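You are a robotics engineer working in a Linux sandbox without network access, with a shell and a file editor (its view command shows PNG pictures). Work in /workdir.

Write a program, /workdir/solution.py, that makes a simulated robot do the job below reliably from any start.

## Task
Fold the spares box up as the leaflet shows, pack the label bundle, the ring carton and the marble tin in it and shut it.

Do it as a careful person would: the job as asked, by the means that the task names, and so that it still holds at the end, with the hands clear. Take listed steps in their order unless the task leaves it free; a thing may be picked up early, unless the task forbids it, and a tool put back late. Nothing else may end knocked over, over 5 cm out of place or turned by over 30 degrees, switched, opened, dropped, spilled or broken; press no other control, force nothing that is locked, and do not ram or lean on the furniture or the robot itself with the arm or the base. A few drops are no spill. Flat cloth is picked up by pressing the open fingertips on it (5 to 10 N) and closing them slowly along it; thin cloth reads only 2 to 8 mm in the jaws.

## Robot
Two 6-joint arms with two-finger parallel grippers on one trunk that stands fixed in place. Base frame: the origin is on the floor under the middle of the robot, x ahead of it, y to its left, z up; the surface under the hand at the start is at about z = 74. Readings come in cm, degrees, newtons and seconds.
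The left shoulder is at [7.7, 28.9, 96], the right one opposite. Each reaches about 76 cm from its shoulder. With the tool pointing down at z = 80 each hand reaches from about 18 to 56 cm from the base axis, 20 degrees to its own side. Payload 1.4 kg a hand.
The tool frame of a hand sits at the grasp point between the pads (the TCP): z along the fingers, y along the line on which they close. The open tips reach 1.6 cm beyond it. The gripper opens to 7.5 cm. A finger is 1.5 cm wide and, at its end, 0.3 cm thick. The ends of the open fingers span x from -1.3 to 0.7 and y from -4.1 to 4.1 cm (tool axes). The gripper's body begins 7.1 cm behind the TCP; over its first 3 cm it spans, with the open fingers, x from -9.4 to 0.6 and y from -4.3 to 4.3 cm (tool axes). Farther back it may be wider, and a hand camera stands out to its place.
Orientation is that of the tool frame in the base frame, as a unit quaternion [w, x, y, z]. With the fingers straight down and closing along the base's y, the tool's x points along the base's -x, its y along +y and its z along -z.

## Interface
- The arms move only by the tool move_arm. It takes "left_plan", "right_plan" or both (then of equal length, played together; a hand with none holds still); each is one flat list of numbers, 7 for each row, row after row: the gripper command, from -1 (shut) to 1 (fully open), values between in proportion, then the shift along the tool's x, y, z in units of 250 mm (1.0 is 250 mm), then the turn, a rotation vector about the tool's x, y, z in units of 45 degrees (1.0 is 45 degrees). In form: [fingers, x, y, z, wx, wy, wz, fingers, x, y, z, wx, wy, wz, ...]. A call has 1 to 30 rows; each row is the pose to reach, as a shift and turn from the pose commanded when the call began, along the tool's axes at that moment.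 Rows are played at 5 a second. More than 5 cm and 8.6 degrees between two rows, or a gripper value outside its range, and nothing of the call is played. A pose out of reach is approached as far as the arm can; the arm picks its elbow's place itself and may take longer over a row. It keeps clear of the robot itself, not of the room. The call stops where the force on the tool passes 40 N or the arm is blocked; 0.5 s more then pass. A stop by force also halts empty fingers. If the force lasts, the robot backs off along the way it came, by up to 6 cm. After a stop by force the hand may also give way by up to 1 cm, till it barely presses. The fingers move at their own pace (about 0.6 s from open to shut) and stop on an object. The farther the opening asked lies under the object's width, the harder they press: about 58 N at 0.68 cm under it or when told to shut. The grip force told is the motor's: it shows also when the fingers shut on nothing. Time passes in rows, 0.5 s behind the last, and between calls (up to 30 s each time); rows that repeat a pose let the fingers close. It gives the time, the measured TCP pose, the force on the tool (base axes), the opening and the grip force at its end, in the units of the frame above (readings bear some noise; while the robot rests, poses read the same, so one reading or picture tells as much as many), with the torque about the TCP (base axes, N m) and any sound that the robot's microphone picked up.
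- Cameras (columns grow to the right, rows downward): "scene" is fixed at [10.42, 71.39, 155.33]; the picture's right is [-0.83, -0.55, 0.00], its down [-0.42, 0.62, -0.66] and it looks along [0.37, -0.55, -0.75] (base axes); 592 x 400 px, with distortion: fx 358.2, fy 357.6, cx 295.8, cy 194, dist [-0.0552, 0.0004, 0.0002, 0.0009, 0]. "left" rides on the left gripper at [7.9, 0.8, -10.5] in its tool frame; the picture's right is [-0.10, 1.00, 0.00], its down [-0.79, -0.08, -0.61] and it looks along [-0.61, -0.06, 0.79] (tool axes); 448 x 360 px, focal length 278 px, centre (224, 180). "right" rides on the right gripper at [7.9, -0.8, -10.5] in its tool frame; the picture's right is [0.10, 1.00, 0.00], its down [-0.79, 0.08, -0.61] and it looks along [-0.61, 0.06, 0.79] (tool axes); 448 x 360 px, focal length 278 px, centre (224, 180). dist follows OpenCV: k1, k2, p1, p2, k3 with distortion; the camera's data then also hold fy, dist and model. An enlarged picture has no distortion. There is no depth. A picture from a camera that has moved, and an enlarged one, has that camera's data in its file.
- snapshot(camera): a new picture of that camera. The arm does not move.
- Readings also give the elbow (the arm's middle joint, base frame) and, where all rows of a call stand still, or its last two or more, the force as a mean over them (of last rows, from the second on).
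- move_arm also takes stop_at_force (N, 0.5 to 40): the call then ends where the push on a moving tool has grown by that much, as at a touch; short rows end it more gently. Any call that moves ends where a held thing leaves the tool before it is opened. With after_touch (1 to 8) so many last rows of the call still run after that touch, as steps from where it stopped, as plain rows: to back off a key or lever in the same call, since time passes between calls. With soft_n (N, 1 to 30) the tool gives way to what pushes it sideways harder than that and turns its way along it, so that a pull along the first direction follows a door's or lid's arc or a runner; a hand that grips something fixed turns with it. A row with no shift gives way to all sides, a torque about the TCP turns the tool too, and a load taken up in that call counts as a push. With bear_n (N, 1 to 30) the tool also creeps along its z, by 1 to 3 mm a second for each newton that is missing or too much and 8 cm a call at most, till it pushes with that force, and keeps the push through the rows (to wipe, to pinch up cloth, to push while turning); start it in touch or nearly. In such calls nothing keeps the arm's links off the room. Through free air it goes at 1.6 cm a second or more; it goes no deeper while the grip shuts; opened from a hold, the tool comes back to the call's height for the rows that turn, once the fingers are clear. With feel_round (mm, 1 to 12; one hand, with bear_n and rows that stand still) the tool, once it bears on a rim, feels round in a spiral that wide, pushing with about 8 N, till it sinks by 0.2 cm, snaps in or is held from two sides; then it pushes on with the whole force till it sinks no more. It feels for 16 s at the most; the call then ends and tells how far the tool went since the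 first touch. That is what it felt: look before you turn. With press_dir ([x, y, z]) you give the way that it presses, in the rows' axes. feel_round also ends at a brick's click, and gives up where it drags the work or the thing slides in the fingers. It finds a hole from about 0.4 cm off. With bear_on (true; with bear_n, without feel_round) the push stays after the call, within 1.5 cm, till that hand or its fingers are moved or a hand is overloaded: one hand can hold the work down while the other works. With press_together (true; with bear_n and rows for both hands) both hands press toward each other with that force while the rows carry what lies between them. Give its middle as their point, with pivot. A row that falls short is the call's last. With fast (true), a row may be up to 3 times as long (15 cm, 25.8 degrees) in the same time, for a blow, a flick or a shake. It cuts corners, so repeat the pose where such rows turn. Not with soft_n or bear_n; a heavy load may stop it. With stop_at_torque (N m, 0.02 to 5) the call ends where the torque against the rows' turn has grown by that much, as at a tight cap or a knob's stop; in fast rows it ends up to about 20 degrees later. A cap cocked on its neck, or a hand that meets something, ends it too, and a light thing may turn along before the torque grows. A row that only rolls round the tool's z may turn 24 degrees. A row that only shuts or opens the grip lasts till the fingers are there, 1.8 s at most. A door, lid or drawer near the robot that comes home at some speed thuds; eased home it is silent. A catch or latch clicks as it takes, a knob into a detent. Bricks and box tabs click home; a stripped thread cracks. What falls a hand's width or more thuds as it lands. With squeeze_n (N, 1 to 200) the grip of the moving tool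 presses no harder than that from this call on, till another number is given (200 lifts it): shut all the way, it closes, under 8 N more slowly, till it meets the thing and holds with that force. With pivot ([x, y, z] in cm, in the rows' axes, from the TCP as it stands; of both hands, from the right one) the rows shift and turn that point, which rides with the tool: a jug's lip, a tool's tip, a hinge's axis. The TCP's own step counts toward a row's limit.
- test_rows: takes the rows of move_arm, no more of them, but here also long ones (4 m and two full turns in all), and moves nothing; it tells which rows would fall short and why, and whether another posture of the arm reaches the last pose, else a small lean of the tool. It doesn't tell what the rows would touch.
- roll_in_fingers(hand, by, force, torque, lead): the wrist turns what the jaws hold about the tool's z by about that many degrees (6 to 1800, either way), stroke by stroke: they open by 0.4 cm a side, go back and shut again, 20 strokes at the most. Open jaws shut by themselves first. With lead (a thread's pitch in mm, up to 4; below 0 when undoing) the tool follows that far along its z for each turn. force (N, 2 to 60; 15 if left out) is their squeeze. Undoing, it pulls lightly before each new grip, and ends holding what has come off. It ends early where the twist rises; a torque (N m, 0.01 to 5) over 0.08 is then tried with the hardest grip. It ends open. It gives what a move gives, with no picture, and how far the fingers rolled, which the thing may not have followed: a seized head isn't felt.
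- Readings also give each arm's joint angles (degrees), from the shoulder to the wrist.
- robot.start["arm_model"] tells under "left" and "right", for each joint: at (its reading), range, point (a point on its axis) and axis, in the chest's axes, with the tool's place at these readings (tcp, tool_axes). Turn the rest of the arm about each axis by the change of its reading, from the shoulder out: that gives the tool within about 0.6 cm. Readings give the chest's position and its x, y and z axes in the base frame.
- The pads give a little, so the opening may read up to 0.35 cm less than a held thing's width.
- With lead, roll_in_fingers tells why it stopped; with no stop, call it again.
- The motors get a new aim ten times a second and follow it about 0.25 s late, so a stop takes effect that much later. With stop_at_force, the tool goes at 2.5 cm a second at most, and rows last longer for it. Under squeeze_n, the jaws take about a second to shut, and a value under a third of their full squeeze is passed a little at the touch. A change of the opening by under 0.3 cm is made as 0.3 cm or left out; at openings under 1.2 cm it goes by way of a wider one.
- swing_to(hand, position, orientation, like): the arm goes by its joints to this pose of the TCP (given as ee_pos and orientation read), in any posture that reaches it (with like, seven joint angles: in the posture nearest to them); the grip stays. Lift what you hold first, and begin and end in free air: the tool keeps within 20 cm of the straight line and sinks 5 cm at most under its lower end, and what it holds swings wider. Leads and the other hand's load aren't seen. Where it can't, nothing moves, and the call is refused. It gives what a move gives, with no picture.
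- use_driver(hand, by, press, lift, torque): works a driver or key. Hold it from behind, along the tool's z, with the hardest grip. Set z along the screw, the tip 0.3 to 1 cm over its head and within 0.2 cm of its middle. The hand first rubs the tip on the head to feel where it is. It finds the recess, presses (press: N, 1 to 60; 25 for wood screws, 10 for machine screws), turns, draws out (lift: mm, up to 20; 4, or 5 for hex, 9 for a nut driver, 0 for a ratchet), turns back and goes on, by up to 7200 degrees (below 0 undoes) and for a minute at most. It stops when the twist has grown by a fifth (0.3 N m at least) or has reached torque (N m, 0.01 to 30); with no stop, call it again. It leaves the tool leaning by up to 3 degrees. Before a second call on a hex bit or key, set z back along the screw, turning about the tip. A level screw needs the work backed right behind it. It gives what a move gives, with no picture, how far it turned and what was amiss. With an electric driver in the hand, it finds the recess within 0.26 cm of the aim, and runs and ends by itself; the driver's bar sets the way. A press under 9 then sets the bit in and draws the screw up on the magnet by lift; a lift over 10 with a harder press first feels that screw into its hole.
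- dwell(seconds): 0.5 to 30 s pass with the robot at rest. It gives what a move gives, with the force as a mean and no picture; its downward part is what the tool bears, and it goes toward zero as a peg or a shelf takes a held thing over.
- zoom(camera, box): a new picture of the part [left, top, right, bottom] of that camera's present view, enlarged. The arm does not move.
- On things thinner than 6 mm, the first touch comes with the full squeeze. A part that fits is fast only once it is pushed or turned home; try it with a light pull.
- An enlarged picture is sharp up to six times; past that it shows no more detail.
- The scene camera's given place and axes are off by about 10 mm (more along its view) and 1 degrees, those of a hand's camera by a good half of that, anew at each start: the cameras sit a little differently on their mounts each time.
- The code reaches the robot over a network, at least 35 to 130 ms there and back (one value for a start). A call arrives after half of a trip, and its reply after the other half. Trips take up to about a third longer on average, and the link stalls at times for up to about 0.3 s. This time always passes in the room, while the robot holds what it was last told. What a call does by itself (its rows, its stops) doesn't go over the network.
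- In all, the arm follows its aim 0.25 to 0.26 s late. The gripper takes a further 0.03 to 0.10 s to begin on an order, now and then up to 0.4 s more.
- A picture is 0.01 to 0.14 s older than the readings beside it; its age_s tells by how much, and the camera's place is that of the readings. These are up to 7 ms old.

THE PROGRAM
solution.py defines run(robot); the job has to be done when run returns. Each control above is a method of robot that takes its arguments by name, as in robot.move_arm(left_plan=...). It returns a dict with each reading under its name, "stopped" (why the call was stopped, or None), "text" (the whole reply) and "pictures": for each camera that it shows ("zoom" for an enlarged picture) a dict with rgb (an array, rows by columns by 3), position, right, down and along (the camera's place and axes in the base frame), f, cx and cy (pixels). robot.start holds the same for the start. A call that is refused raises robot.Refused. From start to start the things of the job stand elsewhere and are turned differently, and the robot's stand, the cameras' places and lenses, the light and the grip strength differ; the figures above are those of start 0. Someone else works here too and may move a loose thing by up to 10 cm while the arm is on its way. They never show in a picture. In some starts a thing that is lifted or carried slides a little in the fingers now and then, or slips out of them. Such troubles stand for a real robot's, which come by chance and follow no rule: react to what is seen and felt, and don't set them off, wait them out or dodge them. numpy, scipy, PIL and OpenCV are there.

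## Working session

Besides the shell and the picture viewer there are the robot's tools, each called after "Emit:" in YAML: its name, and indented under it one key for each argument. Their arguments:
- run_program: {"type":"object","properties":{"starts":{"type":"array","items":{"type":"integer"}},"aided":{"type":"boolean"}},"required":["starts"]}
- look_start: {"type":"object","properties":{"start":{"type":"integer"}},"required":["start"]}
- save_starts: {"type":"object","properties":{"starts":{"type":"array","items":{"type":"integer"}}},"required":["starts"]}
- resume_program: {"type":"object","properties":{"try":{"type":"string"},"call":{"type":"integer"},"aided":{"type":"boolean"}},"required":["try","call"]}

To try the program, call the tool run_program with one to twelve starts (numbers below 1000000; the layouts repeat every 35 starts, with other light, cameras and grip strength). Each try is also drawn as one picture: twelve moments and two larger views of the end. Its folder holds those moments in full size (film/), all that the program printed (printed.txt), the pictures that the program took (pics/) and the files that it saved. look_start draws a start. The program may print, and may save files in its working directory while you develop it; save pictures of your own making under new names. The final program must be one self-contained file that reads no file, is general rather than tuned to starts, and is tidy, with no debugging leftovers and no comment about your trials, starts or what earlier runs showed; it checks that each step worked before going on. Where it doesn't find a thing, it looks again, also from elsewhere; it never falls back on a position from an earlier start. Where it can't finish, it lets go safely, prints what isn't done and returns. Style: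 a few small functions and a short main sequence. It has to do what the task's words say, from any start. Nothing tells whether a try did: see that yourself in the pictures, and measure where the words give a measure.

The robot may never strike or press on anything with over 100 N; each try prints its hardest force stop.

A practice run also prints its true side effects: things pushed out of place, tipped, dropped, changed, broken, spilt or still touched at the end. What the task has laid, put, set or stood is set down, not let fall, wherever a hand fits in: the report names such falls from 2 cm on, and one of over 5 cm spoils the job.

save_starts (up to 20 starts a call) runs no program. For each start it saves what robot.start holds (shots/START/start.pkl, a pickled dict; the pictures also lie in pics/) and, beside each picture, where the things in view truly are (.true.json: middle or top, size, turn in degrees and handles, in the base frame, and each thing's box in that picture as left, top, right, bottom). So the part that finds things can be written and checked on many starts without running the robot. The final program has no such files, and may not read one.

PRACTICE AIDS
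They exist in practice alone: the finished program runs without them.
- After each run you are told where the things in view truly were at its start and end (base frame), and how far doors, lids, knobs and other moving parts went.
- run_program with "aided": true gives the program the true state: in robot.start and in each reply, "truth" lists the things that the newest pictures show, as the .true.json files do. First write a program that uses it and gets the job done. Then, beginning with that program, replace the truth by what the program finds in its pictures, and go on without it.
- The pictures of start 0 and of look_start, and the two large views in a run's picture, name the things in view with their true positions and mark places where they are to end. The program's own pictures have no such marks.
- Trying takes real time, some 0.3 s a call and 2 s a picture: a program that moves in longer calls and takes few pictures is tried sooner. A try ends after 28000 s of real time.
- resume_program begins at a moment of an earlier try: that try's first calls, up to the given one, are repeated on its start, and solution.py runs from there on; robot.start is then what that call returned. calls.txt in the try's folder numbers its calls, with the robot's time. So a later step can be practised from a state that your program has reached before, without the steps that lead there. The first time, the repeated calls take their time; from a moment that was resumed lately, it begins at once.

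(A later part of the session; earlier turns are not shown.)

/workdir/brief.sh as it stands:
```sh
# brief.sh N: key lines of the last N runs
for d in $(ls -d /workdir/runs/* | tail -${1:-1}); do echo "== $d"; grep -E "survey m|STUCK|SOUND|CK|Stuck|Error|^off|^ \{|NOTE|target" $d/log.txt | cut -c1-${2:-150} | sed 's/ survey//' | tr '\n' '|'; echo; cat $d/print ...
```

Emit:
run_program:
  starts: [0,1,2,10,12,17]
  aided: true

```text
start 0: the program ran to its end; ended at 780 s after 340 calls; force stops 0; side effects: none; picture: runs/114_start0/film.png
truly, at the start (base frame, cm): spares box middle [41.7, 13.0, 74.1], turned 29.0 degrees; label bundle middle [62.3, -26.2, 74.9], turned 152.0 degrees; spares box inside top [41.7, 13.2, 74.3], turned 29.0 degrees; ring carton middle [43.5, -22.5, 75.0], turned 95.0 degrees; marble tin middle [30.0, -28.0, 75.0], turned -134.0 degrees; spares box left side middle [30.6, 6.8, 74.1], turned to 0.0 degrees (shut 90.0, open 0.0); spindle gear middle [43.9, -33.5, 77.5], turned -90.0 degrees; spares box left back ear middle [25.4, 15.9, 74.1], turned to 0.0 degrees (shut 90.0, open 0.0); spares box back wall middle [36.6, 22.3, 74.1], turned to -0.0 degrees (shut 90.0, open 0.0); big gear middle [34.4, -41.5, 77.0], turned -90.0 degrees; spares box left front ear middle [35.7, -2.4, 74.1], turned to -0.0 degrees (shut 90.0, open 0.0); spares box front wall middle [46.9, 3.8, 74.1], turned to -0.0 degrees (shut 90.0, open 0.0); spindle gear middle [52.4, -33.5, 77.5], turned -90.0 degrees; spares box left lid wing middle [21.3, 25.6, 74.1], turned to 0.0 degrees (shut 90.0, open 0.0); spares box wall top middle [48.4, 1.2, 74.1], turned to -0.0 degrees (shut 90.0, open 0.0); idler gear middle [45.4, -42.5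, 75.4], turned -90.0 degrees
truly, at the end (base frame, cm): spares box middle [39.0, 15.3, 74.2], turned 3.0 degrees; label bundle middle [62.3, -26.2, 74.9], turned 152.0 degrees; spares box inside top [39.0, 15.4, 74.3], turned 3.0 degrees; ring carton middle [43.5, -22.5, 75.0], turned 95.0 degrees; marble tin middle [30.0, -28.0, 75.0], turned -134.0 degrees; spares box back wall middle [38.5, 25.8, 74.2], turned to 0.1 degrees (shut 90.0, open 0.0); spares box lid middle [38.0, 35.9, 74.2], turned to -0.1 degrees (shut 90.0, open 0.0); spares box right back ear middle [45.9, 23.0, 76.8], turned to 92.9 degrees (shut 90.0, open 0.0); spares box left back ear middle [31.4, 22.6, 76.8], turned to 87.2 degrees (shut 90.0, open 0.0); spares box right lid wing middle [49.7, 36.8, 74.2], turned to 0.1 degrees (shut 90.0, open 0.0); spares box left lid wing middle [26.2, 35.6, 74.2], turned to 0.1 degrees (shut 90.0, open 0.0); spares box lid flap middle [37.5, 45.4, 74.2], turned to 0.0 degrees (shut 90.0, open 0.0); big gear middle [34.4, -41.5, 77.0], turned -90.0 degrees; spares box right side middle [49.2, 15.8, 76.8], turned to 89.3 degrees (shut 90.0, open 0.0); spares box left side middle [28.8, 14.7, 76.8], turned to 89.3 degrees (shut 90.0, open 0.0); spindle gear middle [43.9, -33.5, 77.5], turned -90.0 degrees
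truly, parts that move: spares box left side turns from 90 (shut) to 0 (open) degrees: 0 at the start, 0 to 147.8 on the way, 89.3 at the end; spares box left back ear turns from 90 (shut) to 0 (open) degrees: 0 at the start, -31.5 to 159.4 on the way, 87.2 at the end; spares box back wall turns from 90 (shut) to 0 (open) degrees: -0 at the start, -0.7 to 0.9 on the way, 0.1 at the end; spares box left front ear turns from 90 (shut) to 0 (open) degrees: -0 at the start, -31.6 to 164.9 on the way, 90.2 at the end; spares box front wall turns from 90 (shut) to 0 (open) degrees: -0 at the start, -0 to 91.9 on the way, 90.5 at the end; spares box left lid wing turns from 90 (shut) to 0 (open) degrees: 0 at the start, 0 to 0.1 on the way, 0.1 at the end; spares box wall top turns from 90 (shut) to 0 (open) degrees: -0 at the start, -0.1 to 113.6 on the way, 90.5 at the end; spares box lid turns from 90 (shut) to 0 (open) degrees: -0 at the start, -0.1 to -0 on the way, -0.1 at the end
A step was broken off: the label bundle couldn't be drawn clear

start 1: the program ran to its end; ended at 677 s after 285 calls; force stops 0; side effects: none; picture: runs/114_start1/film.png
truly, at the start (base frame, cm): spares box middle [31.5, 5.2, 74.1], turned 32.0 degrees; label bundle middle [40.5, -20.3, 74.9], turned 73.0 degrees; spares box inside top [31.4, 5.3, 74.3], turned 32.0 degrees; ring carton middle [61.9, -9.5, 75.0], turned 106.0 degrees; marble tin middle [31.5, -22.4, 75.0], turned 92.0 degrees; spindle gear middle [33.9, -33.5, 77.5], turned -90.0 degrees; spares box inner wall middle [40.4, -8.7, 74.1], turned to -0.0 degrees (shut 90.0, open 0.0); spares box left front ear middle [26.4, -10.5, 74.1], turned to -0.0 degrees (shut 90.0, open 0.0); spares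 box back wall middle [25.9, 14.1, 74.1], turned to -0.0 degrees (shut 90.0, open 0.0); spares box wall top middle [38.8, -6.3, 74.1], turned to -0.0 degrees (shut 90.0, open 0.0); spindle gear middle [42.4, -33.5, 77.5], turned -90.0 degrees; spares box left side middle [20.7, -1.7, 74.1], turned to 0.0 degrees (shut 90.0, open 0.0); spares box front wall middle [37.2, -3.7, 74.1], turned to -0.0 degrees (shut 90.0, open 0.0); spares box lid middle [20.5, 22.6, 74.1], turned to -0.0 degrees (shut 90.0, open 0.0); spares box right side middle [42.4, 12.1, 74.1], turned to 0.0 degrees (shut 90.0, open 0.0); spares box right back ear middle [36.7, 20.9, 74.1], turned to 0.0 degrees (shut 90.0, open 0.0)
truly, at the end (base frame, cm): spares box middle [35.3, 11.8, 74.1], turned 74.0 degrees; label bundle middle [40.5, -20.3, 74.9], turned 73.0 degrees; spares box inside top [35.2, 11.8, 74.3], turned 74.0 degrees; ring carton middle [56.3, -11.7, 75.0], turned 104.0 degrees; marble tin middle [31.5, -22.4, 75.0], turned 92.0 degrees; spares box right side middle [38.2, 21.8, 76.8], turned to 83.7 degrees (shut 90.0, open 0.0); spares box right back ear middle [30.2, 21.1, 77.1], turned to 90.9 degrees (shut 90.0, open 0.0); spares box right front ear middle [44.9, 16.9, 77.1], turned to 85.3 degrees (shut 90.0, open 0.0); spares box inner wall middle [43.6, 9.4, 79.8], turned to 51.9 degrees (shut 90.0, open 0.0); spindle gear middle [33.9, -33.5, 77.5], turned -90.0 degrees; spares box back wall middle [25.2, 14.7, 74.3], turned to 3.3 degrees (shut 90.0, open 0.0); spares box front wall middle [44.6, 9.1, 76.2], turned to 50.3 degrees (shut 90.0, open 0.0); spares box wall top middle [46.1, 8.7, 78.6], turned to 56.8 degrees (shut 90.0, open 0.0); spindle gear middle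 [42.4, -33.5, 77.5], turned -90.0 degrees; spares box left back ear middle [26.0, 6.7, 77.1], turned to 90.4 degrees (shut 90.0, open 0.0); idler gear middle [35.4, -42.5, 75.4], turned -90.0 degrees
truly, parts that move: spares box inner wall turns from 90 (shut) to 0 (open) degrees: -0 at the start, -1.2 to 96.7 on the way, 51.9 at the end; spares box left front ear turns from 90 (shut) to 0 (open) degrees: -0 at the start, -29.4 to 146.7 on the way, 82.6 at the end; spares box back wall turns from 90 (shut) to 0 (open) degrees: -0 at the start, -1.1 to 17.3 on the way, 3.3 at the end; spares box wall top turns from 90 (shut) to 0 (open) degrees: -0 at the start, -0.1 to 112.5 on the way, 56.8 at the end; spares box left side turns from 90 (shut) to 0 (open) degrees: 0 at the start, 0 to 147.3 on the way, 84.3 at the end; spares box front wall turns from 90 (shut) to 0 (open) degrees: -0 at the start, -0 to 92.1 on the way, 50.3 at the end; spares box lid turns from 90 (shut) to 0 (open) degrees: -0 at the start, -0.2 to 1.4 on the way, 0.8 at the end; spares box right side turns from 90 (shut) to 0 (open) degrees: 0 at the start, 0 to 147.1 on the way, 83.7 at the end
A step was broken off: stopped in row 3 (right hand): the held thing left the tool; the commanded pose is now the measured one
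A step was broken off: stopped in row 4 (right hand): the held thing left the tool; the commanded pose is now the measured one

start 2: the program ran to its end; ended at 735 s after 325 calls; force stops 1, the hardest at 40 N; side effects: none; picture: runs/114_start2/film.png
truly, at the start (base frame, cm): spares box middle [47.1, 8.2, 74.1], turned 19.0 degrees; label bundle middle [72.2, -13.6, 74.9], turned -3.0 degrees; spares box inside top [47.0, 8.3, 74.3], turned 19.0 degrees; ring carton middle [49.9, -20.5, 75.0], turned 115.0 degrees; marble tin middle [38.3, -17.4, 75.0], turned -80.0 degrees; spares box left back ear middle [31.6, 13.9, 74.1], turned to 0.0 degrees (shut 90.0, open 0.0); spares box left side middle [35.0, 4.0, 74.1], turned to 0.0 degrees (shut 90.0, open 0.0); spares box left lid wing middle [29.2, 24.2, 74.1], turned to 0.0 degrees (shut 90.0, open 0.0); spares box back wall middle [43.6, 18.2, 74.1], turned to -0.0 degrees (shut 90.0, open 0.0); spares box lid middle [40.4, 27.7, 74.1], turned to -0.0 degrees (shut 90.0, open 0.0); spares box left front ear middle [38.4, -5.9, 74.1], turned to -0.0 degrees (shut 90.0, open 0.0); spindle gear middle [48.9, -28.5, 77.5], turned -90.0 degrees; big gear middle [39.4, -36.5, 77.0], turned -90.0 degrees; spares box lid flap middle [37.3, 36.7, 74.1], turned to 0.0 degrees (shut 90.0, open 0.0); spares box front wall middle [50.5, -1.9, 74.1], turned to -0.0 degrees (shut 90.0, open 0.0); spares box right back ear middle [55.8, 22.2, 74.1], turned to 0.0 degrees (shut 90.0, open 0.0)
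truly, at the end (base frame, cm): spares box middle [38.5, 14.5, 74.2], turned 1.0 degrees; label bundle middle [63.2, -16.1, 74.9], turned -4.0 degrees; spares box inside top [38.5, 14.7, 74.3], turned 1.0 degrees; ring carton middle [49.9, -20.5, 75.0], turned 115.0 degrees; marble tin middle [38.3, -17.4, 75.0], turned -80.0 degrees; spares box back wall middle [38.3, 25.1, 74.2], turned to 0.1 degrees (shut 90.0, open 0.0); spares box lid middle [38.0, 35.2, 74.2], turned to -0.1 degrees (shut 90.0, open 0.0); spares box right back ear middle [45.6, 22.1, 76.8], turned to 92.9 degrees (shut 90.0, open 0.0); spares box left back ear middle [31.1, 22.0, 76.8], turned to 88.2 degrees (shut 90.0, open 0.0); spares box right lid wing middle [49.8, 35.8, 74.2], turned to 0.1 degrees (shut 90.0, open 0.0); spares box left lid wing middle [26.3, 35.2, 74.2], turned to 0.0 degrees (shut 90.0, open 0.0); spares box right side middle [48.7, 14.8, 76.8], turned to 89.5 degrees (shut 90.0, open 0.0); spares box lid flap middle [37.8, 44.8, 74.2], turned to 0.0 degrees (shut 90.0, open 0.0); spares box left side middle [28.4, 14.3, 76.8], turned to 89.5 degrees (shut 90.0, open 0.0); big gear middle [39.4, -36.5, 77.0], turned -90.0 degrees; spares box wall top middle [38.7, 6.9, 79.4], turned to 92.3 degrees (shut 90.0, open 0.0)
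truly, parts that move: spares box left back ear turns from 90 (shut) to 0 (open) degrees: 0 at the start, -27.9 to 160.5 on the way, 88.2 at the end; spares box left side turns from 90 (shut) to 0 (open) degrees: 0 at the start, 0 to 146.8 on the way, 89.5 at the end; spares box left lid wing turns from 90 (shut) to 0 (open) degrees: 0 at the start, 0 to 0 on the way, 0 at the end; spares box back wall turns from 90 (shut) to 0 (open) degrees: -0 at the start, -0.7 to 0.9 on the way, 0.1 at the end; spares box lid turns from 90 (shut) to 0 (open) degrees: -0 at the start, -0.1 to -0 on the way, -0.1 at the end; spares box left front ear turns from 90 (shut) to 0 (open) degrees: -0 at the start, -27.9 to 143 on the way, 89.6 at the end; spares box lid flap turns from 90 (shut) to 0 (open) degrees: 0 at the start, 0 to 0 on the way, 0 at the end; spares box front wall turns from 90 (shut) to 0 (open) degrees: -0 at the start, -0 to 91.8 on the way, 89.5 at the end
A step was broken off: stopped in row 2 (left hand): the force on the tool passed its limit at 40 N (the readings are from after the stop); the commanded pose is now the measured one

start 10: the program ran to its end; ended at 841 s after 369 calls; force stops 0; side effects: none; picture: runs/114_start10/film.png
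truly, at the start (base frame, cm): spares box middle [34.5, 15.0, 74.1], turned -10.0 degrees; label bundle middle [48.7, -7.5, 74.9], turned 27.0 degrees; spares box inside top [34.5, 15.2, 74.3], turned -10.0 degrees; ring carton middle [53.7, 4.1, 75.0], turned -112.0 degrees; marble tin middle [22.3, -12.8, 75.0], turned 153.0 degrees; spares box back wall middle [36.3, 25.4, 74.1], turned to -0.0 degrees (shut 90.0, open 0.0); spares box left side middle [21.9, 17.2, 74.1], turned to 0.0 degrees (shut 90.0, open 0.0); spares box left back ear middle [23.7, 27.5, 74.1], turned to 0.0 degrees (shut 90.0, open 0.0); spares box right side middle [47.1, 12.8, 74.1], turned to 0.0 degrees (shut 90.0, open 0.0); spares box front wall middle [32.7, 4.6, 74.1], turned to -0.0 degrees (shut 90.0, open 0.0); spares box right back ear middle [48.9, 23.2, 74.1], turned to 0.0 degrees (shut 90.0, open 0.0); spares box inner wall middle [31.7, -1.2, 74.1], turned to -0.0 degrees (shut 90.0, open 0.0); spares box lid middle [38.0, 35.3, 74.1], turned to 0.0 degrees (shut 90.0, open 0.0); spindle gear middle [33.9, -18.5, 77.5], turned -90.0 degrees; spares box wall top middle [32.2, 1.6, 74.1], turned to -0.0 degrees (shut 90.0, open 0.0); spares box left front ear middle [20.1, 6.8, 74.1], turned to -0.0 degrees (shut 90.0, open 0.0)
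truly, at the end (base frame, cm): spares box middle [38.0, 14.8, 74.2], turned 3.0 degrees; label bundle middle [47.5, -10.6, 74.9], turned 26.0 degrees; spares box inside top [38.0, 15.0, 74.3], turned 3.0 degrees; ring carton middle [57.7, -12.8, 75.0], turned -97.0 degrees; marble tin middle [23.4, -13.1, 75.0], turned 153.0 degrees; spares box back wall middle [37.5, 25.4, 74.2], turned to 0.0 degrees (shut 90.0, open 0.0); spares box right back ear middle [44.9, 22.6, 76.9], turned to 93.0 degrees (shut 90.0, open 0.0); spares box lid middle [37.0, 35.4, 74.2], turned to -0.0 degrees (shut 90.0, open 0.0); spares box left back ear middle [30.4, 22.3, 76.9], turned to 86.4 degrees (shut 90.0, open 0.0); spares box right lid wing middle [48.8, 36.3, 74.2], turned to 0.3 degrees (shut 90.0, open 0.0); spares box left lid wing middle [25.3, 35.2, 74.2], turned to 0.1 degrees (shut 90.0, open 0.0); spares box right side middle [48.2, 15.3, 76.8], turned to 88.3 degrees (shut 90.0, open 0.0); big gear middle [24.4, -26.5, 77.0], turned -90.0 degrees; idler gear middle [35.4, -27.5, 75.4], turned -90.0 degrees; spares box lid flap middle [36.6, 45.0, 74.2], turned to 0.0 degrees (shut 90.0, open 0.0); spares box left side middle [27.8, 14.4, 76.8], turned to 88.8 degrees (shut 90.0, open 0.0)
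truly, parts that move: spares box back wall turns from 90 (shut) to 0 (open) degrees: -0 at the start, -0 to -0 on the way, 0 at the end; spares box left side turns from 90 (shut) to 0 (open) degrees: 0 at the start, 0 to 149.7 on the way, 88.8 at the end; spares box left back ear turns from 90 (shut) to 0 (open) degrees: 0 at the start, -39.1 to 157.2 on the way, 86.4 at the end; spares box right side turns from 90 (shut) to 0 (open) degrees: 0 at the start, 0 to 144.9 on the way, 88.3 at the end; spares box front wall turns from 90 (shut) to 0 (open) degrees: -0 at the start, -0 to 91.3 on the way, 89.7 at the end; spares box right back ear turns from 90 (shut) to 0 (open) degrees: 0 at the start, -23.3 to 168.6 on the way, 93 at the end; spares box inner wall turns from 90 (shut) to 0 (open) degrees: -0 at the start, -0.2 to 110.1 on the way, 107.9 at the end; spares box lid turns from 90 (shut) to 0 (open) degrees: 0 at the start, 0 to 0 on the way, -0 at the end
A step was broken off: the finger slips off the card's edge

start 12: the program ran to its end; ended at 614 s after 249 calls; force stops 0; side effects: none; picture: runs/114_start12/film.png
truly, at the start (base frame, cm): spares box middle [37.0, 8.7, 74.1], turned -16.0 degrees; label bundle middle [49.8, -15.4, 74.9], turned -49.0 degrees; spares box inside top [37.1, 8.8, 74.3], turned -16.0 degrees; ring carton middle [26.5, -29.8, 75.0], turned 70.0 degrees; marble tin middle [33.3, -19.5, 75.0], turned 25.0 degrees; spindle gear middle [38.9, -33.5, 77.5], turned -90.0 degrees; spares box left front ear middle [21.8, 2.2, 74.1], turned to -0.0 degrees (shut 90.0, open 0.0); spares box left side middle [24.7, 12.3, 74.1], turned to 0.0 degrees (shut 90.0, open 0.0); spares box inner wall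 middle [32.4, -7.2, 74.1], turned to -0.0 degrees (shut 90.0, open 0.0); spindle gear middle [47.4, -33.5, 77.5], turned -90.0 degrees; spares box front wall middle [34.0, -1.5, 74.1], turned to -0.0 degrees (shut 90.0, open 0.0); spares box wall top middle [33.2, -4.3, 74.1], turned to -0.0 degrees (shut 90.0, open 0.0); big gear middle [29.4, -41.5, 77.0], turned -90.0 degrees; spares box left back ear middle [27.7, 22.4, 74.1], turned to 0.0 degrees (shut 90.0, open 0.0); idler gear middle [40.4, -42.5, 75.4], turned -90.0 degrees; spares box right front ear middle [46.3, -5.0, 74.1], turned to -0.0 degrees (shut 90.0, open 0.0)
truly, at the end (base frame, cm): spares box middle [38.9, 15.3, 74.2], turned 3.0 degrees; label bundle middle [49.8, -15.4, 74.9], turned -49.0 degrees; spares box inside top [38.9, 15.5, 74.3], turned 3.0 degrees; ring carton middle [26.5, -29.8, 75.0], turned 70.0 degrees; marble tin middle [33.3, -19.5, 75.0], turned 25.0 degrees; spares box inner wall middle [39.6, -0.3, 76.4], turned to 1.1 degrees (shut 90.0, open 0.0); spares box wall top middle [39.5, 1.8, 74.4], turned to 42.1 degrees (shut 90.0, open 0.0); spares box left front ear middle [31.8, 7.0, 77.0], turned to 81.4 degrees (shut 90.0, open 0.0); spares box right front ear middle [46.8, 7.8, 77.1], turned to 85.8 degrees (shut 90.0, open 0.0); spares box front wall middle [39.4, 4.7, 74.2], turned to 0.0 degrees (shut 90.0, open 0.0); spares box lid middle [38.0, 35.9, 74.2], turned to -0.0 degrees (shut 90.0, open 0.0); spares box back wall middle [38.4, 25.8, 74.2], turned to 0.0 degrees (shut 90.0, open 0.0); spares box left back ear middle [31.1, 22.2, 77.1], turned to 95.9 degrees (shut 90.0, open 0.0); spares box right back ear middle [46.1, 23.2, 77.1], turned to 88.5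 degrees (shut 90.0, open 0.0); spares box left lid wing middle [26.3, 35.7, 74.2], turned to 0.1 degrees (shut 90.0, open 0.0); spares box lid flap middle [37.6, 45.5, 74.2], turned to 0.0 degrees (shut 90.0, open 0.0)
truly, parts that move: spares box left front ear turns from 90 (shut) to 0 (open) degrees: -0 at the start, -63.3 to 148.2 on the way, 81.4 at the end; spares box left side turns from 90 (shut) to 0 (open) degrees: 0 at the start, 0 to 156.7 on the way, 84.9 at the end; spares box inner wall turns from 90 (shut) to 0 (open) degrees: -0 at the start, -0.6 to 14 on the way, 1.1 at the end; spares box front wall turns from 90 (shut) to 0 (open) degrees: -0 at the start, -0.1 to 11.7 on the way, 0 at the end; spares box wall top turns from 90 (shut) to 0 (open) degrees: -0 at the start, -0.1 to 86.7 on the way, 42.1 at the end; spares box left back ear turns from 90 (shut) to 0 (open) degrees: 0 at the start, -63.3 to 171.4 on the way, 95.9 at the end; spares box right front ear turns from 90 (shut) to 0 (open) degrees: -0 at the start, -27.9 to 154.8 on the way, 85.8 at the end; spares box back wall turns from 90 (shut) to 0 (open) degrees: -0 at the start, -0.1 to -0 on the way, 0 at the end
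A step was broken off: the finger slips off the card's edge

start 17: the program ran to its end; ended at 625 s after 263 calls; force stops 0; side effects: none; picture: runs/114_start17/film.png
truly, at the start (base frame, cm): spares box middle [37.7, 15.2, 74.1], turned -9.0 degrees; label bundle middle [38.2, -11.5, 74.9], turned -142.0 degrees; spares box inside top [37.8, 15.3, 74.3], turned -9.0 degrees; ring carton middle [27.7, -28.0, 75.0], turned -120.0 degrees; marble tin middle [27.5, -10.7, 75.0], turned -42.0 degrees; spares box back wall middle [39.4, 25.6, 74.1], turned to 0.0 degrees (shut 90.0, open 0.0); spares box left side middle [25.1, 17.2, 74.1], turned to 0.0 degrees (shut 90.0, open 0.0); spares box front wall middle [36.1, 4.7, 74.1], turned to -0.0 degrees (shut 90.0, open 0.0); spares box left back ear middle [26.7, 27.5, 74.1], turned to 0.0 degrees (shut 90.0, open 0.0); spares box wall top middle [35.6, 1.8, 74.1], turned to -0.0 degrees (shut 90.0, open 0.0); spares box right side middle [50.4, 13.2, 74.1], turned to 0.0 degrees (shut 90.0, open 0.0); spares box left front ear middle [23.4, 6.8, 74.1], turned to -0.0 degrees (shut 90.0, open 0.0); spares box inner wall middle [35.1, -1.1, 74.1], turned to 0.0 degrees (shut 90.0, open 0.0); spares box right back ear middle [52.0, 23.6, 74.1], turned to 0.0 degrees (shut 90.0, open 0.0); spares box right front ear middle [48.7, 2.8, 74.1], turned to -0.0 degrees (shut 90.0, open 0.0); spares box lid middle [40.9, 35.6, 74.1], turned to 0.0 degrees (shut 90.0, open 0.0)
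truly, at the end (base frame, cm): spares box middle [38.5, 15.3, 74.2], turned 2.0 degrees; label bundle middle [38.2, -11.5, 74.9], turned -142.0 degrees; spares box inside top [38.5, 15.4, 74.3], turned 2.0 degrees; ring carton middle [27.7, -28.0, 75.0], turned -120.0 degrees; marble tin middle [27.5, -10.7, 75.0], turned -42.0 degrees; spares box back wall middle [38.2, 25.8, 74.2], turned to 0.3 degrees (shut 90.0, open 0.0); spares box lid middle [38.0, 35.9, 74.2], turned to -0.4 degrees (shut 90.0, open 0.0); spares box left back ear middle [31.1, 22.7, 76.8], turned to 89.3 degrees (shut 90.0, open 0.0); spares box right back ear middle [45.6, 22.9, 76.8], turned to 93.2 degrees (shut 90.0, open 0.0); spares box left lid wing middle [26.2, 35.9, 74.2], turned to 0.0 degrees (shut 90.0, open 0.0); spares box right lid wing middle [49.7, 36.5, 74.2], turned to 0.1 degrees (shut 90.0, open 0.0); spindle gear middle [38.9, -38.5, 77.5], turned -90.0 degrees; spares box lid flap middle [37.7, 45.5, 74.2], turned to 0.0 degrees (shut 90.0, open 0.0); spares box left side middle [28.4, 15.0, 76.8], turned to 89.4 degrees (shut 90.0, open 0.0); spares box right side middle [48.7, 15.5, 76.8], turned to 89.4 degrees (shut 90.0, open 0.0); big gear middle [29.4, -46.5, 77.0], turned -90.0 degrees
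truly, parts that move: spares box back wall turns from 90 (shut) to 0 (open) degrees: 0 at the start, -0.4 to 0.5 on the way, 0.3 at the end; spares box left side turns from 90 (shut) to 0 (open) degrees: 0 at the start, 0 to 148 on the way, 89.4 at the end; spares box front wall turns from 90 (shut) to 0 (open) degrees: -0 at the start, -0 to 92.2 on the way, 89.7 at the end; spares box left back ear turns from 90 (shut) to 0 (open) degrees: 0 at the start, -31.9 to 162 on the way, 89.3 at the end; spares box wall top turns from 90 (shut) to 0 (open) degrees: -0 at the start, -0 to 117.1 on the way, 91.5 at the end; spares box right side turns from 90 (shut) to 0 (open) degrees: 0 at the start, 0 to 143.3 on the way, 89.4 at the end; spares box left front ear turns from 90 (shut) to 0 (open) degrees: -0 at the start, -31.9 to 151.4 on the way, 89.6 at the end; spares box inner wall turns from 90 (shut) to 0 (open) degrees: 0 at the start, 0 to 109.3 on the way, 87.7 at the end
A step was broken off: the finger slips off the card's edge
```

```bash
cd /workdir; ./brief.sh 6
```

```text
== /workdir/runs/114_start0
  target 61.8,-27.1|  target 61.7,-27.2|  target 61.8,-27.3|  target 61.6,-27.2|NOTE broken off|off -0.4,0.4,0.0 -1.04164578691906|127 m688 38.0,14.7,3.0|CK set_up 127|148 m636 39.6,14.1,9.6 s-=84(+1)|155 m636 38.6,15.0,4.3|162 m640 38.3,14.9,2.3|183 m610 38.1,15.1,2.3 s+=82(+3)|CK fold_sides 183|194 m767 38.1,15.1,2.3 e-+=88(-2)|205 m823 38.1,15.1,2.3 e++=93(-0)|215 m821 38.4,15.2,3.3 e--=75(-1)|225 m801 38.4,15.4,2.3 e--=76(-1)|235 m799 38.6,15.5,3.3 e--=93(-5)|245 m785 38.4,15.7,3.3 e+-=87(-2)|CK fold_ears 245|262 m673 38.4,15.7,3.3 front=37(-0) top=29(-3) inner=2(-0)|276 m962 38.4,15.9,3.3 front=21(+0) top=59(-1) inner=4(+1)|296 m709 38.4,16.1,3.3 e--=88(+10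) front=51(-3) top=60(+36) inner=42(-36)|SOUND heard: click, click|316 m664 38.6,15.9,3.3 front=90(+0) top=80(+6) inner=99(-34)|336 m698 38.6,15.6,2.3 front=90(-0) top=85(+1) inner=94(-15)|run:5 steps:156 fold_front:1524 Stuck("the front wall's tabs didn't click home")|
A step was broken off: the label bundle couldn't be drawn clear
== /workdir/runs/114_start1
  target 55.5,-13.0|off -1.5,0.1,0.0 0.712832041139964|95 m902 36.5,14.1,6.7|CK set_up 95|102 m931 37.4,14.8,2.3|124 m519 38.2,14.2,6.3 s-=84(+1)|131 m653 38.0,15.2,2.3|152 m625 37.8,15.2,2.3 s+=83(-1)|CK fold_sides 152|163 m748 37.8,15.2,2.3 e-+=92(-4)|174 m778 37.8,15.2,2.3 e++=92(-1)|184 m720 38.0,15.2,2.3 e--=80(+1)|194 m690 37.8,15.3,2.3 e+-=86(+0)|CK fold_ears 194|211 m814 37.8,15.2,2.3 inner=1(+1) top=23(+2) front=37(-1)|225 m897 38.0,15.0,1.3 inner=5(+1) top=59(-1) front=21(+0)|STUCK stopped in row 3 (right hand): the held thing left the tool; the commanded pose is now the measured one []|NOTE broken off|243 m656 37.5,15.9,0.3 inner=18(-12) top=60(+8) front=50(+3)|STUCK stopped in row 4 (right hand): the held thing left the tool; the commanded pose is now the measured one []|NOTE broken off|261 m-16 47.2,3.3,-11.7 ERR 0.9,-14.5,-86.4 T27 inner=69(-64) e--=90(-12) top=93(-25) front=89(-37)|281 m80 36.2,7.9,-12.7 ERR -3.2,-3.4,-87.4 inner=52(+38) top=57(+27) front=50(+44) e++=91(+11)|run:5 steps:156 fold_front:1524 Stuck("the front wall's tabs didn't click home")|
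A step was broken off: stopped in row 3 (right hand): the held thing left the tool; the commanded pose is now the measured one
A step was broken off: stopped in row 4 (right hand): the held thing left the tool; the commanded pose is now the measured one
== /workdir/runs/114_start10
  target 23.0,-13.1|  target 23.1,-13.3|  target 23.5,-13.3|  target 57.7,-11.4|  target 57.4,-13.1|  target 57.1,-13.7|  target 47.3,-10.7|off 0.9,0.0,0.0 -0.6610327673846847|141 m741 37.5,14.6,-1.7|CK set_up 141|NOTE broken off|169 m698 40.7,13.2,13.3 s-=0(-2) e-+=0(-1) e--=0(-2)|205 m575 42.7,12.2,23.3 s-=85(+2) e-+=-16(+2) e--=-16(+2)|212 m597 39.9,14.7,9.0|219 m605 39.0,15.0,3.3|226 m642 38.8,14.8,3.3|233 m585 38.4,15.2,2.3|255 m530 38.5,15.4,2.3 s+=82(+2)|CK fold_sides 255|266 m681 38.5,15.3,2.3 e-+=87(-2)|277 m692 38.5,15.3,2.3 e++=93(-3)|287 m681 38.8,15.3,3.3 e--=85(+2)|297 m569 38.8,15.0,3.3 e+-=88(+2)|CK fold_ears 297|314 m460 38.8,14.8,3.3 front=1(+0) inner=-0(+0) top=-0(-2)|331 m510 38.8,14.8,3.3 front=33(+2) inner=3(-1) top=30(-5)|345 m765 38.8,14.6,2.3 front=19(+2) inner=7(+3) top=58(-4)|365 m549 39.0,15.0,2.3 front=90(-2) inner=109(-13) top=70(+6)|run:5 steps:156 fold_front:1524 Stuck("the front wall's tabs didn't click home")|
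A step was broken off: the finger slips off the card's edge
== /workdir/runs/114_start12
off -0.7,-0.5,0.0 1.144342876624946|72 m854 37.4,13.2,-2.9|CK set_up 72|NOTE broken off|100 m819 39.9,11.9,10.1 e--=0(+4) s-=0(+1) e-+=0(+0)|128 m610 40.9,11.3,15.8 e--=-31(-2) s-=88(+2) e-+=-31(+4)|135 m667 39.1,14.3,4.7|142 m669 38.6,14.8,3.3|163 m548 38.2,14.8,3.3 s+=83(-0)|CK fold_sides 163|174 m631 38.0,15.0,3.3 e-+=96(-6)|185 m696 38.2,15.0,3.3 e++=89(+0)|195 m651 38.4,15.0,3.3 e--=82(+0)|205 m558 38.2,15.2,3.3 e+-=86(-2)|CK fold_ears 205|222 m637 38.2,14.8,3.3 inner=1(-1) front=0(+7) top=42(-17)|231 m603 38.2,14.8,3.3 inner=1(-1) front=0(+7) top=42(-16)|240 m636 38.2,14.8,3.3 inner=1(-1) front=0(+6) top=42(-15)|249 m594 38.4,14.6,3.3 inner=1(-1) front=0(+10) top=42(-17)|run:5 steps:156 fold_front:1518 achieve:1453 Stuck("couldn't raise the front wall")|
A step was broken off: the finger slips off the card's edge
== /workdir/runs/114_start17
off -0.1,-0.6,0.0 -0.7258769027747274|72 m939 38.1,14.4,-2.7|CK set_up 72|93 m611 39.2,13.9,1.9 s-=84(+4)|100 m571 38.0,14.4,2.0|121 m490 38.0,14.8,2.0 s+=82(+2)|CK fold_sides 121|132 m648 38.0,15.0,1.0 e-+=90(-2)|143 m626 38.0,15.0,1.0 e++=94(-0)|153 m684 38.2,14.7,2.0 e--=84(+2)|163 m631 38.2,14.9,2.0 e+-=87(-1)|CK fold_ears 163|180 m569 38.0,14.9,1.0 front=0(+8) top=40(-32) inner=2(+2)|NOTE broken off|205 m581 38.0,14.9,1.0 front=50(+2) top=32(-6) inner=1(+0)|219 m844 38.4,15.0,1.0 front=23(-2) top=62(+2) inner=3(+1)|239 m654 38.4,14.8,1.0 front=52(+0) top=62(+35) inner=41(-37)|SOUND heard: click, click|259 m620 38.4,14.9,1.0 front=90(-2) top=81(-3) inner=98(-4)|run:5 steps:156 fold_front:1524 Stuck("the front wall's tabs didn't click home")|
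A step was broken off: the finger slips off the card's edge
== /workdir/runs/114_start2
  target 61.3,-16.8|  target 61.3,-17.0|off 0.1,-0.1,0.0 0.35195843090415213|108 m771 38.9,14.1,6.4|CK set_up 108|115 m694 38.2,15.0,2.0|136 m646 39.5,14.4,7.7 s-=84(-2)|143 m629 38.4,15.0,2.3|164 m605 38.2,15.0,2.3 s+=82(+3)|CK fold_sides 164|175 m826 38.2,15.2,2.3 e-+=89(-2)|186 m759 38.2,15.0,2.3 e++=93(+1)|196 m729 38.5,15.0,2.3 e--=79(+0)|206 m661 38.3,15.2,2.3 e+-=84(-0)|CK fold_ears 206|223 m660 38.4,15.1,2.3 front=36(+0) inner=2(-6) top=25(+3)|237 m856 38.4,15.3,2.3 front=21(+0) inner=6(+0) top=59(-1)|257 m572 38.3,15.3,1.3 front=51(-2) inner=42(-36) top=60(+38)|STUCK stopped in row 2 (left hand): the force on the tool passed its limit at 40 N (the readings are from after the stop); the commanded pose is now t|SOUND heard: click, click|NOTE broken off|281 m547 38.5,15.0,1.3 front=90(+0) inner=99(-39) top=80(+10)|301 m560 38.5,15.0,1.3 front=90(-0) inner=89(-29) top=90(-1)|321 m641 38.5,14.6,1.3 front=90(-0) inner=88(-1) top=92(-8)|run:5 steps:156 fold_front:1524 Stuck("the front wall's tabs didn't click home")|
A step was broken off: stopped in row 2 (left hand): the force on the tool passed its limit at 40 N (the readings are from after t
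```

```bash
cd /workdir; sed -n '/CK fold_ears/,$p' runs/114_start0/log.txt | cut -c1-135 | head -75
```

```text
CK fold_ears 245
247 come_in l -3.2,1.8,0.1 e-0.7,0.3,-0.2 F-2,5,24 w0.0 
248 come_in r -2.2,-15.7,3.4 e-0.2,-0.0,-0.5 F-0,0,2 w5.0 
249 meet_edge r -2.7,-16.5,0.0 e-0.7,-0.1,-0.5 F-2,-1,6 w7.5 
250 meet_edge r -2.6,-15.4,0.2 e-0.6,0.7,0.2 F-3,-5,4 w7.5 
251 meet_edge r -2.7,-15.1,0.2 e-0.7,0.3,0.4 F-5,-13,6 w7.5 [38.9,15.1 3] 
252 pry r -2.5,-14.2,3.8 e-0.5,0.3,0.2 F-0,-12,1 w7.5 iw=13 wt=14 fw=5
253 pry r -2.2,-7.0,7.4 e-0.2,6.2,1.6 F-0,-1,-2 w7.5 fw=-0 wt=28 iw=-1
254 pry r -2.0,-7.8,4.7 e0.0,0.1,-0.3 F-3,-5,0 w7.5 
255 pry r -2.2,-16.4,2.7 e-0.2,-0.1,-0.4 F5,3,-2 w7.5 
257 raise_wal r -1.9,-7.1,8.2 e0.1,0.2,-0.1 F-4,-5,0 w0.0 [38.9,15.0 3] iw=6 wt=45 fw=79
258 raise_wal r -1.7,-16.4,9.1 e0.3,0.5,0.1 F-1,1,-2 w0.0 iw=2 wt=29 fw=37
259 let_go l -2.2,14.0,11.0 e0.1,0.3,-0.0 F4,1,-1 w0.0 r -1.7,-16.7,10.7 e-0.0,-0.2,-0.3 F-0,1,-2 w0.0 
262 survey m673 38.4,15.7,3.3 front=37(-0) top=29(-3) inner=2(-0)
265 come_in l -2.2,-12.8,6.6 e-0.2,0.2,-0.2 F0,-0,2 w6.0 
266 crease_ri l -2.2,-12.8,6.6 e-0.2,0.2,-0.2 F-2,3,0 w2.4 [38.9,15.2 3] fw=38
267 crease_ri l -2.2,-14.6,2.7 e-0.2,-0.3,-0.5 F4,-3,9 w0.2 iw=14 wt=62 fw=0
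268 crease_ri l -2.2,-13.4,2.9 e-0.2,-0.1,-0.4 F2,-1,9 w0.2 iw=15 wt=81
269 crease_ri l -2.3,-12.6,2.8 e-0.3,0.1,-0.3 F2,0,10 w0.2 wt=96
270 crease_ri l -2.4,-11.8,2.3 e-0.4,0.3,-0.4 F-3,5,16 w0.2 iw=14 wt=114
271 crease_ri l -2.1,-12.2,5.5 e-0.1,0.3,-0.5 F3,-3,-1 w0.2 [38.7,15.7 3 T1] iw=6 wt=69 fw=22
272 crease_ri l -2.0,-11.5,10.7 e-0.0,0.1,-0.1 F0,0,-2 w4.0 [38.7,15.7 3] iw=4 wt=59 fw=21
273 let_go l -0.2,14.1,11.1 e0.2,0.0,0.1 F3,1,0 w4.0 
276 survey m962 38.4,15.9,3.3 front=21(+0) top=59(-1) inner=4(+1)
278 come_in l -3.1,1.8,0.1 e-0.6,0.3,-0.2 F-0,4,23 w0.0 
279 come_in r -1.9,-9.8,3.3 e0.1,-0.8,-0.4 F-3,-4,2 w7.5 [38.8,15.6 3] fw=15
280 stand_wal r -1.9,-5.6,7.5 e0.1,0.2,0.2 F-3,-6,1 w7.5 wt=58 fw=88 lfe=94 rfe=94
281 stand_wal r -2.0,-5.7,7.2 e0.0,0.5,0.5 F-0,-4,3 w6.1 wt=56 fw=92 lfe=103 rfe=104
282 roll r -1.8,-5.8,5.1 e0.2,0.2,-0.1 F-2,-4,3 w5.2 wt=70 iw=9 fw=89 lfe=97 ls=85 rfe=96 rs=85
283 roll r -1.9,-6.1,3.7 e0.1,-0.2,-0.9 F-2,-2,5 w5.0 wt=94 iw=12 fw=85 lfe=92 ls=90 rfe=91 rs=90
284 roll r -2.2,-6.2,4.6 e-0.2,-0.2,-0.6 F3,1,-1 w5.3 wt=88 iw=8 fw=80 lfe=89 ls=88 rfe=89 rs=88
285 roll r -2.3,-6.1,3.6 e-0.3,-0.1,-0.2 F-3,-3,9 w4.7 wt=89 iw=22 fw=83 lfe=92 ls=90 rfe=92 rs=90
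286 roll r -2.4,-6.6,1.9 e-0.4,-0.3,-1.1 F-1,-1,5 w4.2 iw=48 fw=88 wt=92 lfe=90 rfe=90 rs=89
287 roll r -2.3,-6.5,1.6 e-0.3,0.2,-0.6 F-3,-1,4 w3.3 wt=97
288 roll r -2.2,-7.0,1.5 e-0.2,0.4,-0.1 F-4,-3,4 w2.1 iw=64 wt=96
289 square_up r -2.3,-6.8,1.6 e-0.3,0.7,0.6 F-4,-6,3 w2.1 iw=66 wt=94
290 square_up r -2.3,-6.8,1.7 e-0.3,0.7,0.7 F-4,-8,3 w2.0 iw=75 fw=90 wt=87 ls=89
291 square_up r -2.3,-6.8,1.7 e-0.3,0.7,0.7 F-5,-9,2 w2.0 iw=77 wt=85 lfe=92 rfe=92
292 square_up r -2.3,-7.4,7.7 e-0.3,0.1,-0.3 F-0,1,-2 w4.0 iw=42 wt=60 fw=51 lfe=88 ls=85 rfe=86 rs=83
293 let_go l -2.2,13.8,9.3 e-0.1,0.2,-0.2 F1,1,-2 w0.0 r -3.0,-17.3,9.2 e-0.2,-0.4,-0.2 F3,3,-1 w4.0 
296 survey m709 38.4,16.1,3.3 e--=88(+10) front=51(-3) top=60(+36) inner=42(-36)
298 come_in l -3.1,1.8,0.1 e-0.6,0.3,-0.2 F-2,6,26 w0.0 
299 come_in r -2.1,-8.9,3.7 e-0.1,0.1,0.1 F-3,-4,3 w7.5 wt=64 fw=68 lfe=89 rfe=99
300 stand_wal r -2.0,-5.6,7.3 e0.0,0.2,0.1 F-2,-7,1 w7.5 wt=54 iw=40 fw=91 lfe=96 rfe=98
301 stand_wal r -2.0,-6.0,6.9 e-0.0,0.2,0.1 F-0,-4,2 w6.2 lfe=101
302 roll r -2.0,-6.4,4.4 e-0.0,-0.4,-0.8 F-3,-4,2 w5.3 wt=57 iw=43 fw=82 lfe=93 rfe=89
303 roll r -2.0,-6.6,2.9 e-0.0,-0.6,-1.6 F-2,-1,4 w5.0 iw=57 wt=65 fw=85 lfe=90 ls=87 rs=87
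304 roll r -2.7,-6.4,3.9 e-0.7,-0.4,-1.3 F4,1,-2 w5.3 [38.8,15.5 3] iw=45 fw=80 lfe=88
305 roll r -2.6,-6.5,2.3 e-0.6,-0.5,-1.5 F-2,-2,5 w4.9 iw=65 fw=83 ls=90 rs=90
306 roll r -2.9,-7.5,0.2 e-0.9,-1.2,-2.7 F-2,-2,2 w4.2 fw=89 iw=68 wt=90 lfe=90
307 roll r -2.8,-7.2,0.6 e-0.8,-0.5,-1.6 F-3,-2,2 w3.2 iw=66 wt=92
308 roll r -2.7,-7.5,0.6 e-0.7,-0.0,-1.1 F-5,-4,0 w2.1 iw=78 wt=86
309 square_up r -2.8,-7.8,0.8 e-0.8,-0.2,-0.2 F-3,-4,2 w0.8 [38.8,15.4 3] fw=90 iw=109 wt=71 ls=88 rs=88
310 square_up r -2.8,-7.8,0.7 e-0.8,-0.3,-0.3 F-6,-9,1 w0.9 [38.9,15.4 3] iw=106 wt=75 rfe=90
311 square_up r -2.7,-7.8,0.8 e-0.7,-0.3,-0.2 F-6,-10,1 w0.9 
SOUND heard: click, click
312 square_up r -2.0,-7.6,7.6 e-0.0,-0.0,-0.4 F0,0,-2 w4.0 wt=80 iw=99
313 let_go l -2.2,13.5,9.4 e-0.1,-0.2,-0.1 F2,2,-2 w0.0 r -2.8,-17.0,9.2 e-0.2,-0.1,-0.2 F3,3,0 w4.0 
316 survey m664 38.6,15.9,3.3 front=90(+0) top=80(+6) inner=99(-34)
318 come_in l -3.4,1.7,0.1 e-0.9,0.2,-0.2 F-2,4,24 w0.0 
319 come_in r -2.1,-9.1,3.5 e-0.1,-0.1,-0.1 F-3,-3,2 w7.5 
320 stand_wal r -2.2,-5.6,8.0 e-0.2,0.2,0.7 F-3,-11,6 w7.5 lfe=91
321 stand_wal r -2.1,-6.1,6.8 e-0.1,0.2,0.0 F-0,-4,3 w6.1 
322 roll r -2.6,-6.4,3.9 e-0.6,-0.4,-1.3 F-3,-2,0 w5.2 lfe=90
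323 roll r -3.5,-8.3,1.7 e-1.5,-2.4,-2.8 F-4,-3,1 w5.0 
324 roll r -2.8,-6.1,4.4 e-0.8,-0.1,-0.8 F3,2,-2 w5.2 
325 roll r -3.6,-8.6,0.3 e-1.6,-2.6,-3.5 F-3,-3,0 w4.9 
326 roll r -3.3,-7.9,0.1 e-1.3,-1.6,-2.8 F-4,-3,3 w4.2 
327 roll r -2.9,-8.1,0.0 e-0.9,-1.4,-2.2 F-2,-4,1 w3.2 
328 roll r -2.6,-8.2,0.4 e-0.6,-0.7,-1.3 F-4,-4,1 w1.8 [38.9,15.2 3] 
329 square_up r -2.6,-7.9,0.4 e-0.6,-0.3,-0.6 F-4,-6,1 w0.8 [39.0,15.2 3] iw=97 wt=84
330 square_up r -2.6,-7.9,0.5 e-0.6,-0.3,-0.5 F-6,-10,-0 w0.9 iw=96 wt=85
331 square_up r -2.5,-7.9,0.6 e-0.5,-0.3,-0.4 F-5,-11,1 w0.9 [39.0,15.2 3 T1] 
332 square_up r -2.1,-7.7,7.7 e-0.1,-0.1,-0.3 F-1,1,-1 w4.0 [39.0,15.2 3] iw=94
333 let_go l -2.7,13.8,9.3 e-0.4,0.1,-0.2 F4,1,-2 w0.0 r -3.0,-17.0,9.2 e-0.3,-0.1,-0.2 F3,3,-0 w4.0 
```

```bash
cd /workdir; sed -n '/^225 survey/,/^261 survey/p' runs/114_start1/log.txt | cut -c1-135; echo; sed -n '/^345 survey/,$p' runs/114_start10/log.txt | cut -c1-135
```

```text
225 survey m897 38.0,15.0,1.3 inner=5(+1) top=59(-1) front=21(+0)
227 come_in l -3.3,1.9,0.1 e-0.8,0.4,-0.2 F-1,6,24 w0.0 
228 come_in r -2.2,-9.7,3.0 e-0.2,-0.8,-0.6 F-2,-4,1 w7.5 fw=14
229 stand_wal r -2.2,-6.0,7.2 e-0.2,-0.2,-0.1 F-2,-6,1 w7.5 [39.6,14.8 1] wt=58 fw=83 lfe=91 ls=79 rfe=88 rs=83
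230 stand_wal r -2.2,-5.6,7.3 e-0.2,0.2,-0.0 F-2,-6,0 w7.5 wt=56 fw=87 lfe=97 rfe=92
231 stand_wal r -2.3,-5.7,7.1 e-0.3,0.5,0.4 F-0,-5,3 w6.2 wt=54 fw=92 lfe=104 ls=80 rfe=108
232 roll r -2.1,-5.7,5.4 e-0.1,0.3,0.2 F-2,-5,4 w5.5 wt=60 iw=13 lfe=105 ls=82 rfe=100
233 roll r -2.2,-6.3,3.5 e-0.2,-0.3,-1.0 F-3,-2,4 w5.2 wt=95 iw=12 fw=87 lfe=94 ls=91 rfe=91 rs=90
234 roll r -2.3,-6.1,4.6 e-0.3,-0.1,-0.6 F2,1,-2 w5.2 wt=86 iw=8 fw=83 lfe=89 ls=88 rfe=89 rs=88
235 roll r -2.4,-6.4,3.1 e-0.4,-0.4,-0.7 F-3,-2,7 w4.9 wt=88 iw=30 fw=85 ls=90 rs=90
STUCK stopped in row 3 (right hand): the held thing left the tool; the commanded pose is now the measured one []
237 recover l -3.2,1.6,11.6 e-0.1,-0.2,-0.4 F-0,1,-2 w0.0 r -2.5,-6.6,11.3 e-0.1,-0.4,-0.7 F1,-0,-2 w4.2 [39.3,13.5 1 T14] wt=95 iw=27 
240 let_go l -3.1,13.5,11.9 e-0.2,-0.0,-0.1 F2,1,-1 w0.0 r -2.8,-17.1,11.8 e0.0,-0.4,-0.2 F3,2,0 w4.2 [39.2,16.3 0] iw=18 wt=60 bw=0 fw
NOTE broken off
243 survey m656 37.5,15.9,0.3 inner=18(-12) top=60(+8) front=50(+3)
245 come_in l -3.2,1.8,0.1 e-0.7,0.3,-0.2 F0,5,23 w0.0 rs=84
246 come_in r -2.3,-8.9,3.9 e-0.3,-0.0,0.3 F-3,-3,3 w7.5 wt=78 fw=68 iw=20 lfe=91 ls=83 rfe=88
247 stand_wal r -2.1,-5.2,8.0 e-0.1,0.6,0.7 F-1,-6,2 w7.5 iw=18 wt=56 fw=88 ls=82 lfe=95 rfe=92
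248 stand_wal r -2.2,-5.4,7.6 e-0.2,0.8,0.9 F0,-2,2 w6.1 wt=54 fw=91 lfe=98 rfe=99
249 roll r -2.0,-5.7,5.0 e0.0,0.3,-0.1 F-3,-3,2 w5.2 wt=64 iw=24 fw=84 lfe=89 ls=84 rfe=89
250 roll r -2.0,-5.8,3.9 e0.0,0.1,-0.6 F-3,-1,4 w5.0 wt=75 iw=32 ls=87 rs=87
251 roll r -2.3,-6.0,4.7 e-0.3,0.0,-0.5 F2,1,-1 w5.3 iw=22 wt=77 fw=77
252 roll r -2.3,-6.1,3.7 e-0.3,-0.0,-0.2 F-3,-3,9 w4.7 iw=36 wt=79 fw=80 ls=90 rfe=90 rs=90
253 roll r -2.3,-6.0,3.5 e-0.3,0.2,0.6 F-4,-4,11 w4.3 iw=47 wt=73 fw=81
STUCK stopped in row 4 (right hand): the held thing left the tool; the commanded pose is now the measured one []
255 recover l -2.8,1.6,11.7 e0.2,-0.1,-0.3 F1,0,-1 w0.0 r -2.4,-6.9,11.4 e-0.1,-0.5,-0.6 F1,1,-2 w3.2 [38.9,14.8 0 T15] fw=88 iw=52 wt=
258 let_go l -3.2,13.5,11.7 e-0.5,0.1,-0.3 F3,2,-1 w0.0 r -2.7,-17.3,11.7 e-0.2,-0.4,-0.3 F3,3,0 w3.2 [39.1,4.2 -8 T16] ld=1
NOTE broken off
  pic [34.4,6.2 74 T27] iw=69 wt=93 bw=-1
261 survey m-16 47.2,3.3,-11.7 ERR 0.9,-14.5,-86.4 T27 inner=69(-64) e--=90(-12) top=93(-25) front=89(-37)

345 survey m765 38.8,14.6,2.3 front=19(+2) inner=7(+3) top=58(-4)
347 come_in l -3.2,1.9,-0.0 e-0.7,0.4,-0.3 F-1,5,25 w0.0 
348 come_in r -2.0,-9.5,3.2 e-0.0,-0.6,-0.4 F-3,-4,1 w7.5 fw=15
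349 stand_wal r -2.0,-5.8,7.3 e-0.0,-0.0,-0.0 F-2,-5,1 w7.5 fw=83 lfe=89
350 stand_wal r -2.1,-5.8,7.1 e-0.1,0.5,0.3 F-1,-3,2 w6.1 wt=54 fw=91 lfe=99 rfe=97
351 roll r -2.0,-5.7,5.3 e0.0,0.3,0.2 F-3,-4,5 w5.3 wt=60 iw=14 ls=83 rfe=99
352 roll r -2.0,-6.2,3.5 e-0.0,-0.2,-1.0 F-2,-2,4 w5.0 wt=95 fw=87 lfe=89 ls=90 rfe=91 rs=90
353 roll r -2.3,-6.1,4.7 e-0.3,-0.0,-0.5 F3,1,0 w5.3 wt=85 iw=11 fw=81 ls=88 rfe=89 rs=88
354 roll r -2.3,-6.2,3.3 e-0.3,-0.2,-0.6 F-2,-3,8 w4.7 wt=87 iw=30 fw=85 lfe=90 ls=90 rfe=91 rs=90
355 roll r -2.4,-6.4,1.5 e-0.4,-0.2,-1.4 F-2,-1,4 w4.2 iw=43 fw=88 wt=97 lfe=90 rfe=90
356 roll r -2.4,-6.5,1.6 e-0.4,0.2,-0.6 F-2,-2,5 w3.1 iw=50
357 roll r -2.3,-7.0,1.4 e-0.3,0.5,-0.3 F-3,-3,3 w2.2 iw=63
358 square_up r -2.4,-6.8,1.4 e-0.4,0.8,0.4 F-4,-7,2 w2.2 iw=66 wt=95
359 square_up r -2.3,-7.4,1.5 e-0.3,0.1,0.5 F-5,-8,4 w0.9 [38.0,14.9 3] iw=110 fw=90 wt=70 ls=89 rs=89
360 square_up r -2.3,-7.4,1.5 e-0.3,0.1,0.5 F-5,-8,3 w0.9 
361 square_up r -2.1,-7.7,7.7 e-0.1,-0.1,-0.3 F1,1,-2 w4.0 [38.0,14.8 3] iw=109
362 let_go l -2.7,13.6,9.5 e-0.2,0.0,-0.1 F2,1,-0 w0.0 r -2.6,-17.1,9.3 e-0.1,-0.1,-0.2 F3,2,-1 w4.0 
365 survey m549 39.0,15.0,2.3 front=90(-2) inner=109(-13) top=70(+6)
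367 come_in l -0.1,-7.4,6.3 e-0.1,-0.0,-0.2 F0,0,1 w5.0 
368 latch_fro l -0.5,-7.1,4.8 e-0.5,0.3,-0.9 F-1,0,32 w5.0 
369 let_go l 0.3,14.2,10.0 e0.0,0.2,-0.0 F4,-0,-1 w5.0 rs=88
run:5 steps:156 fold_front:1524 Stuck("the front wall's tabs didn't click home")
```

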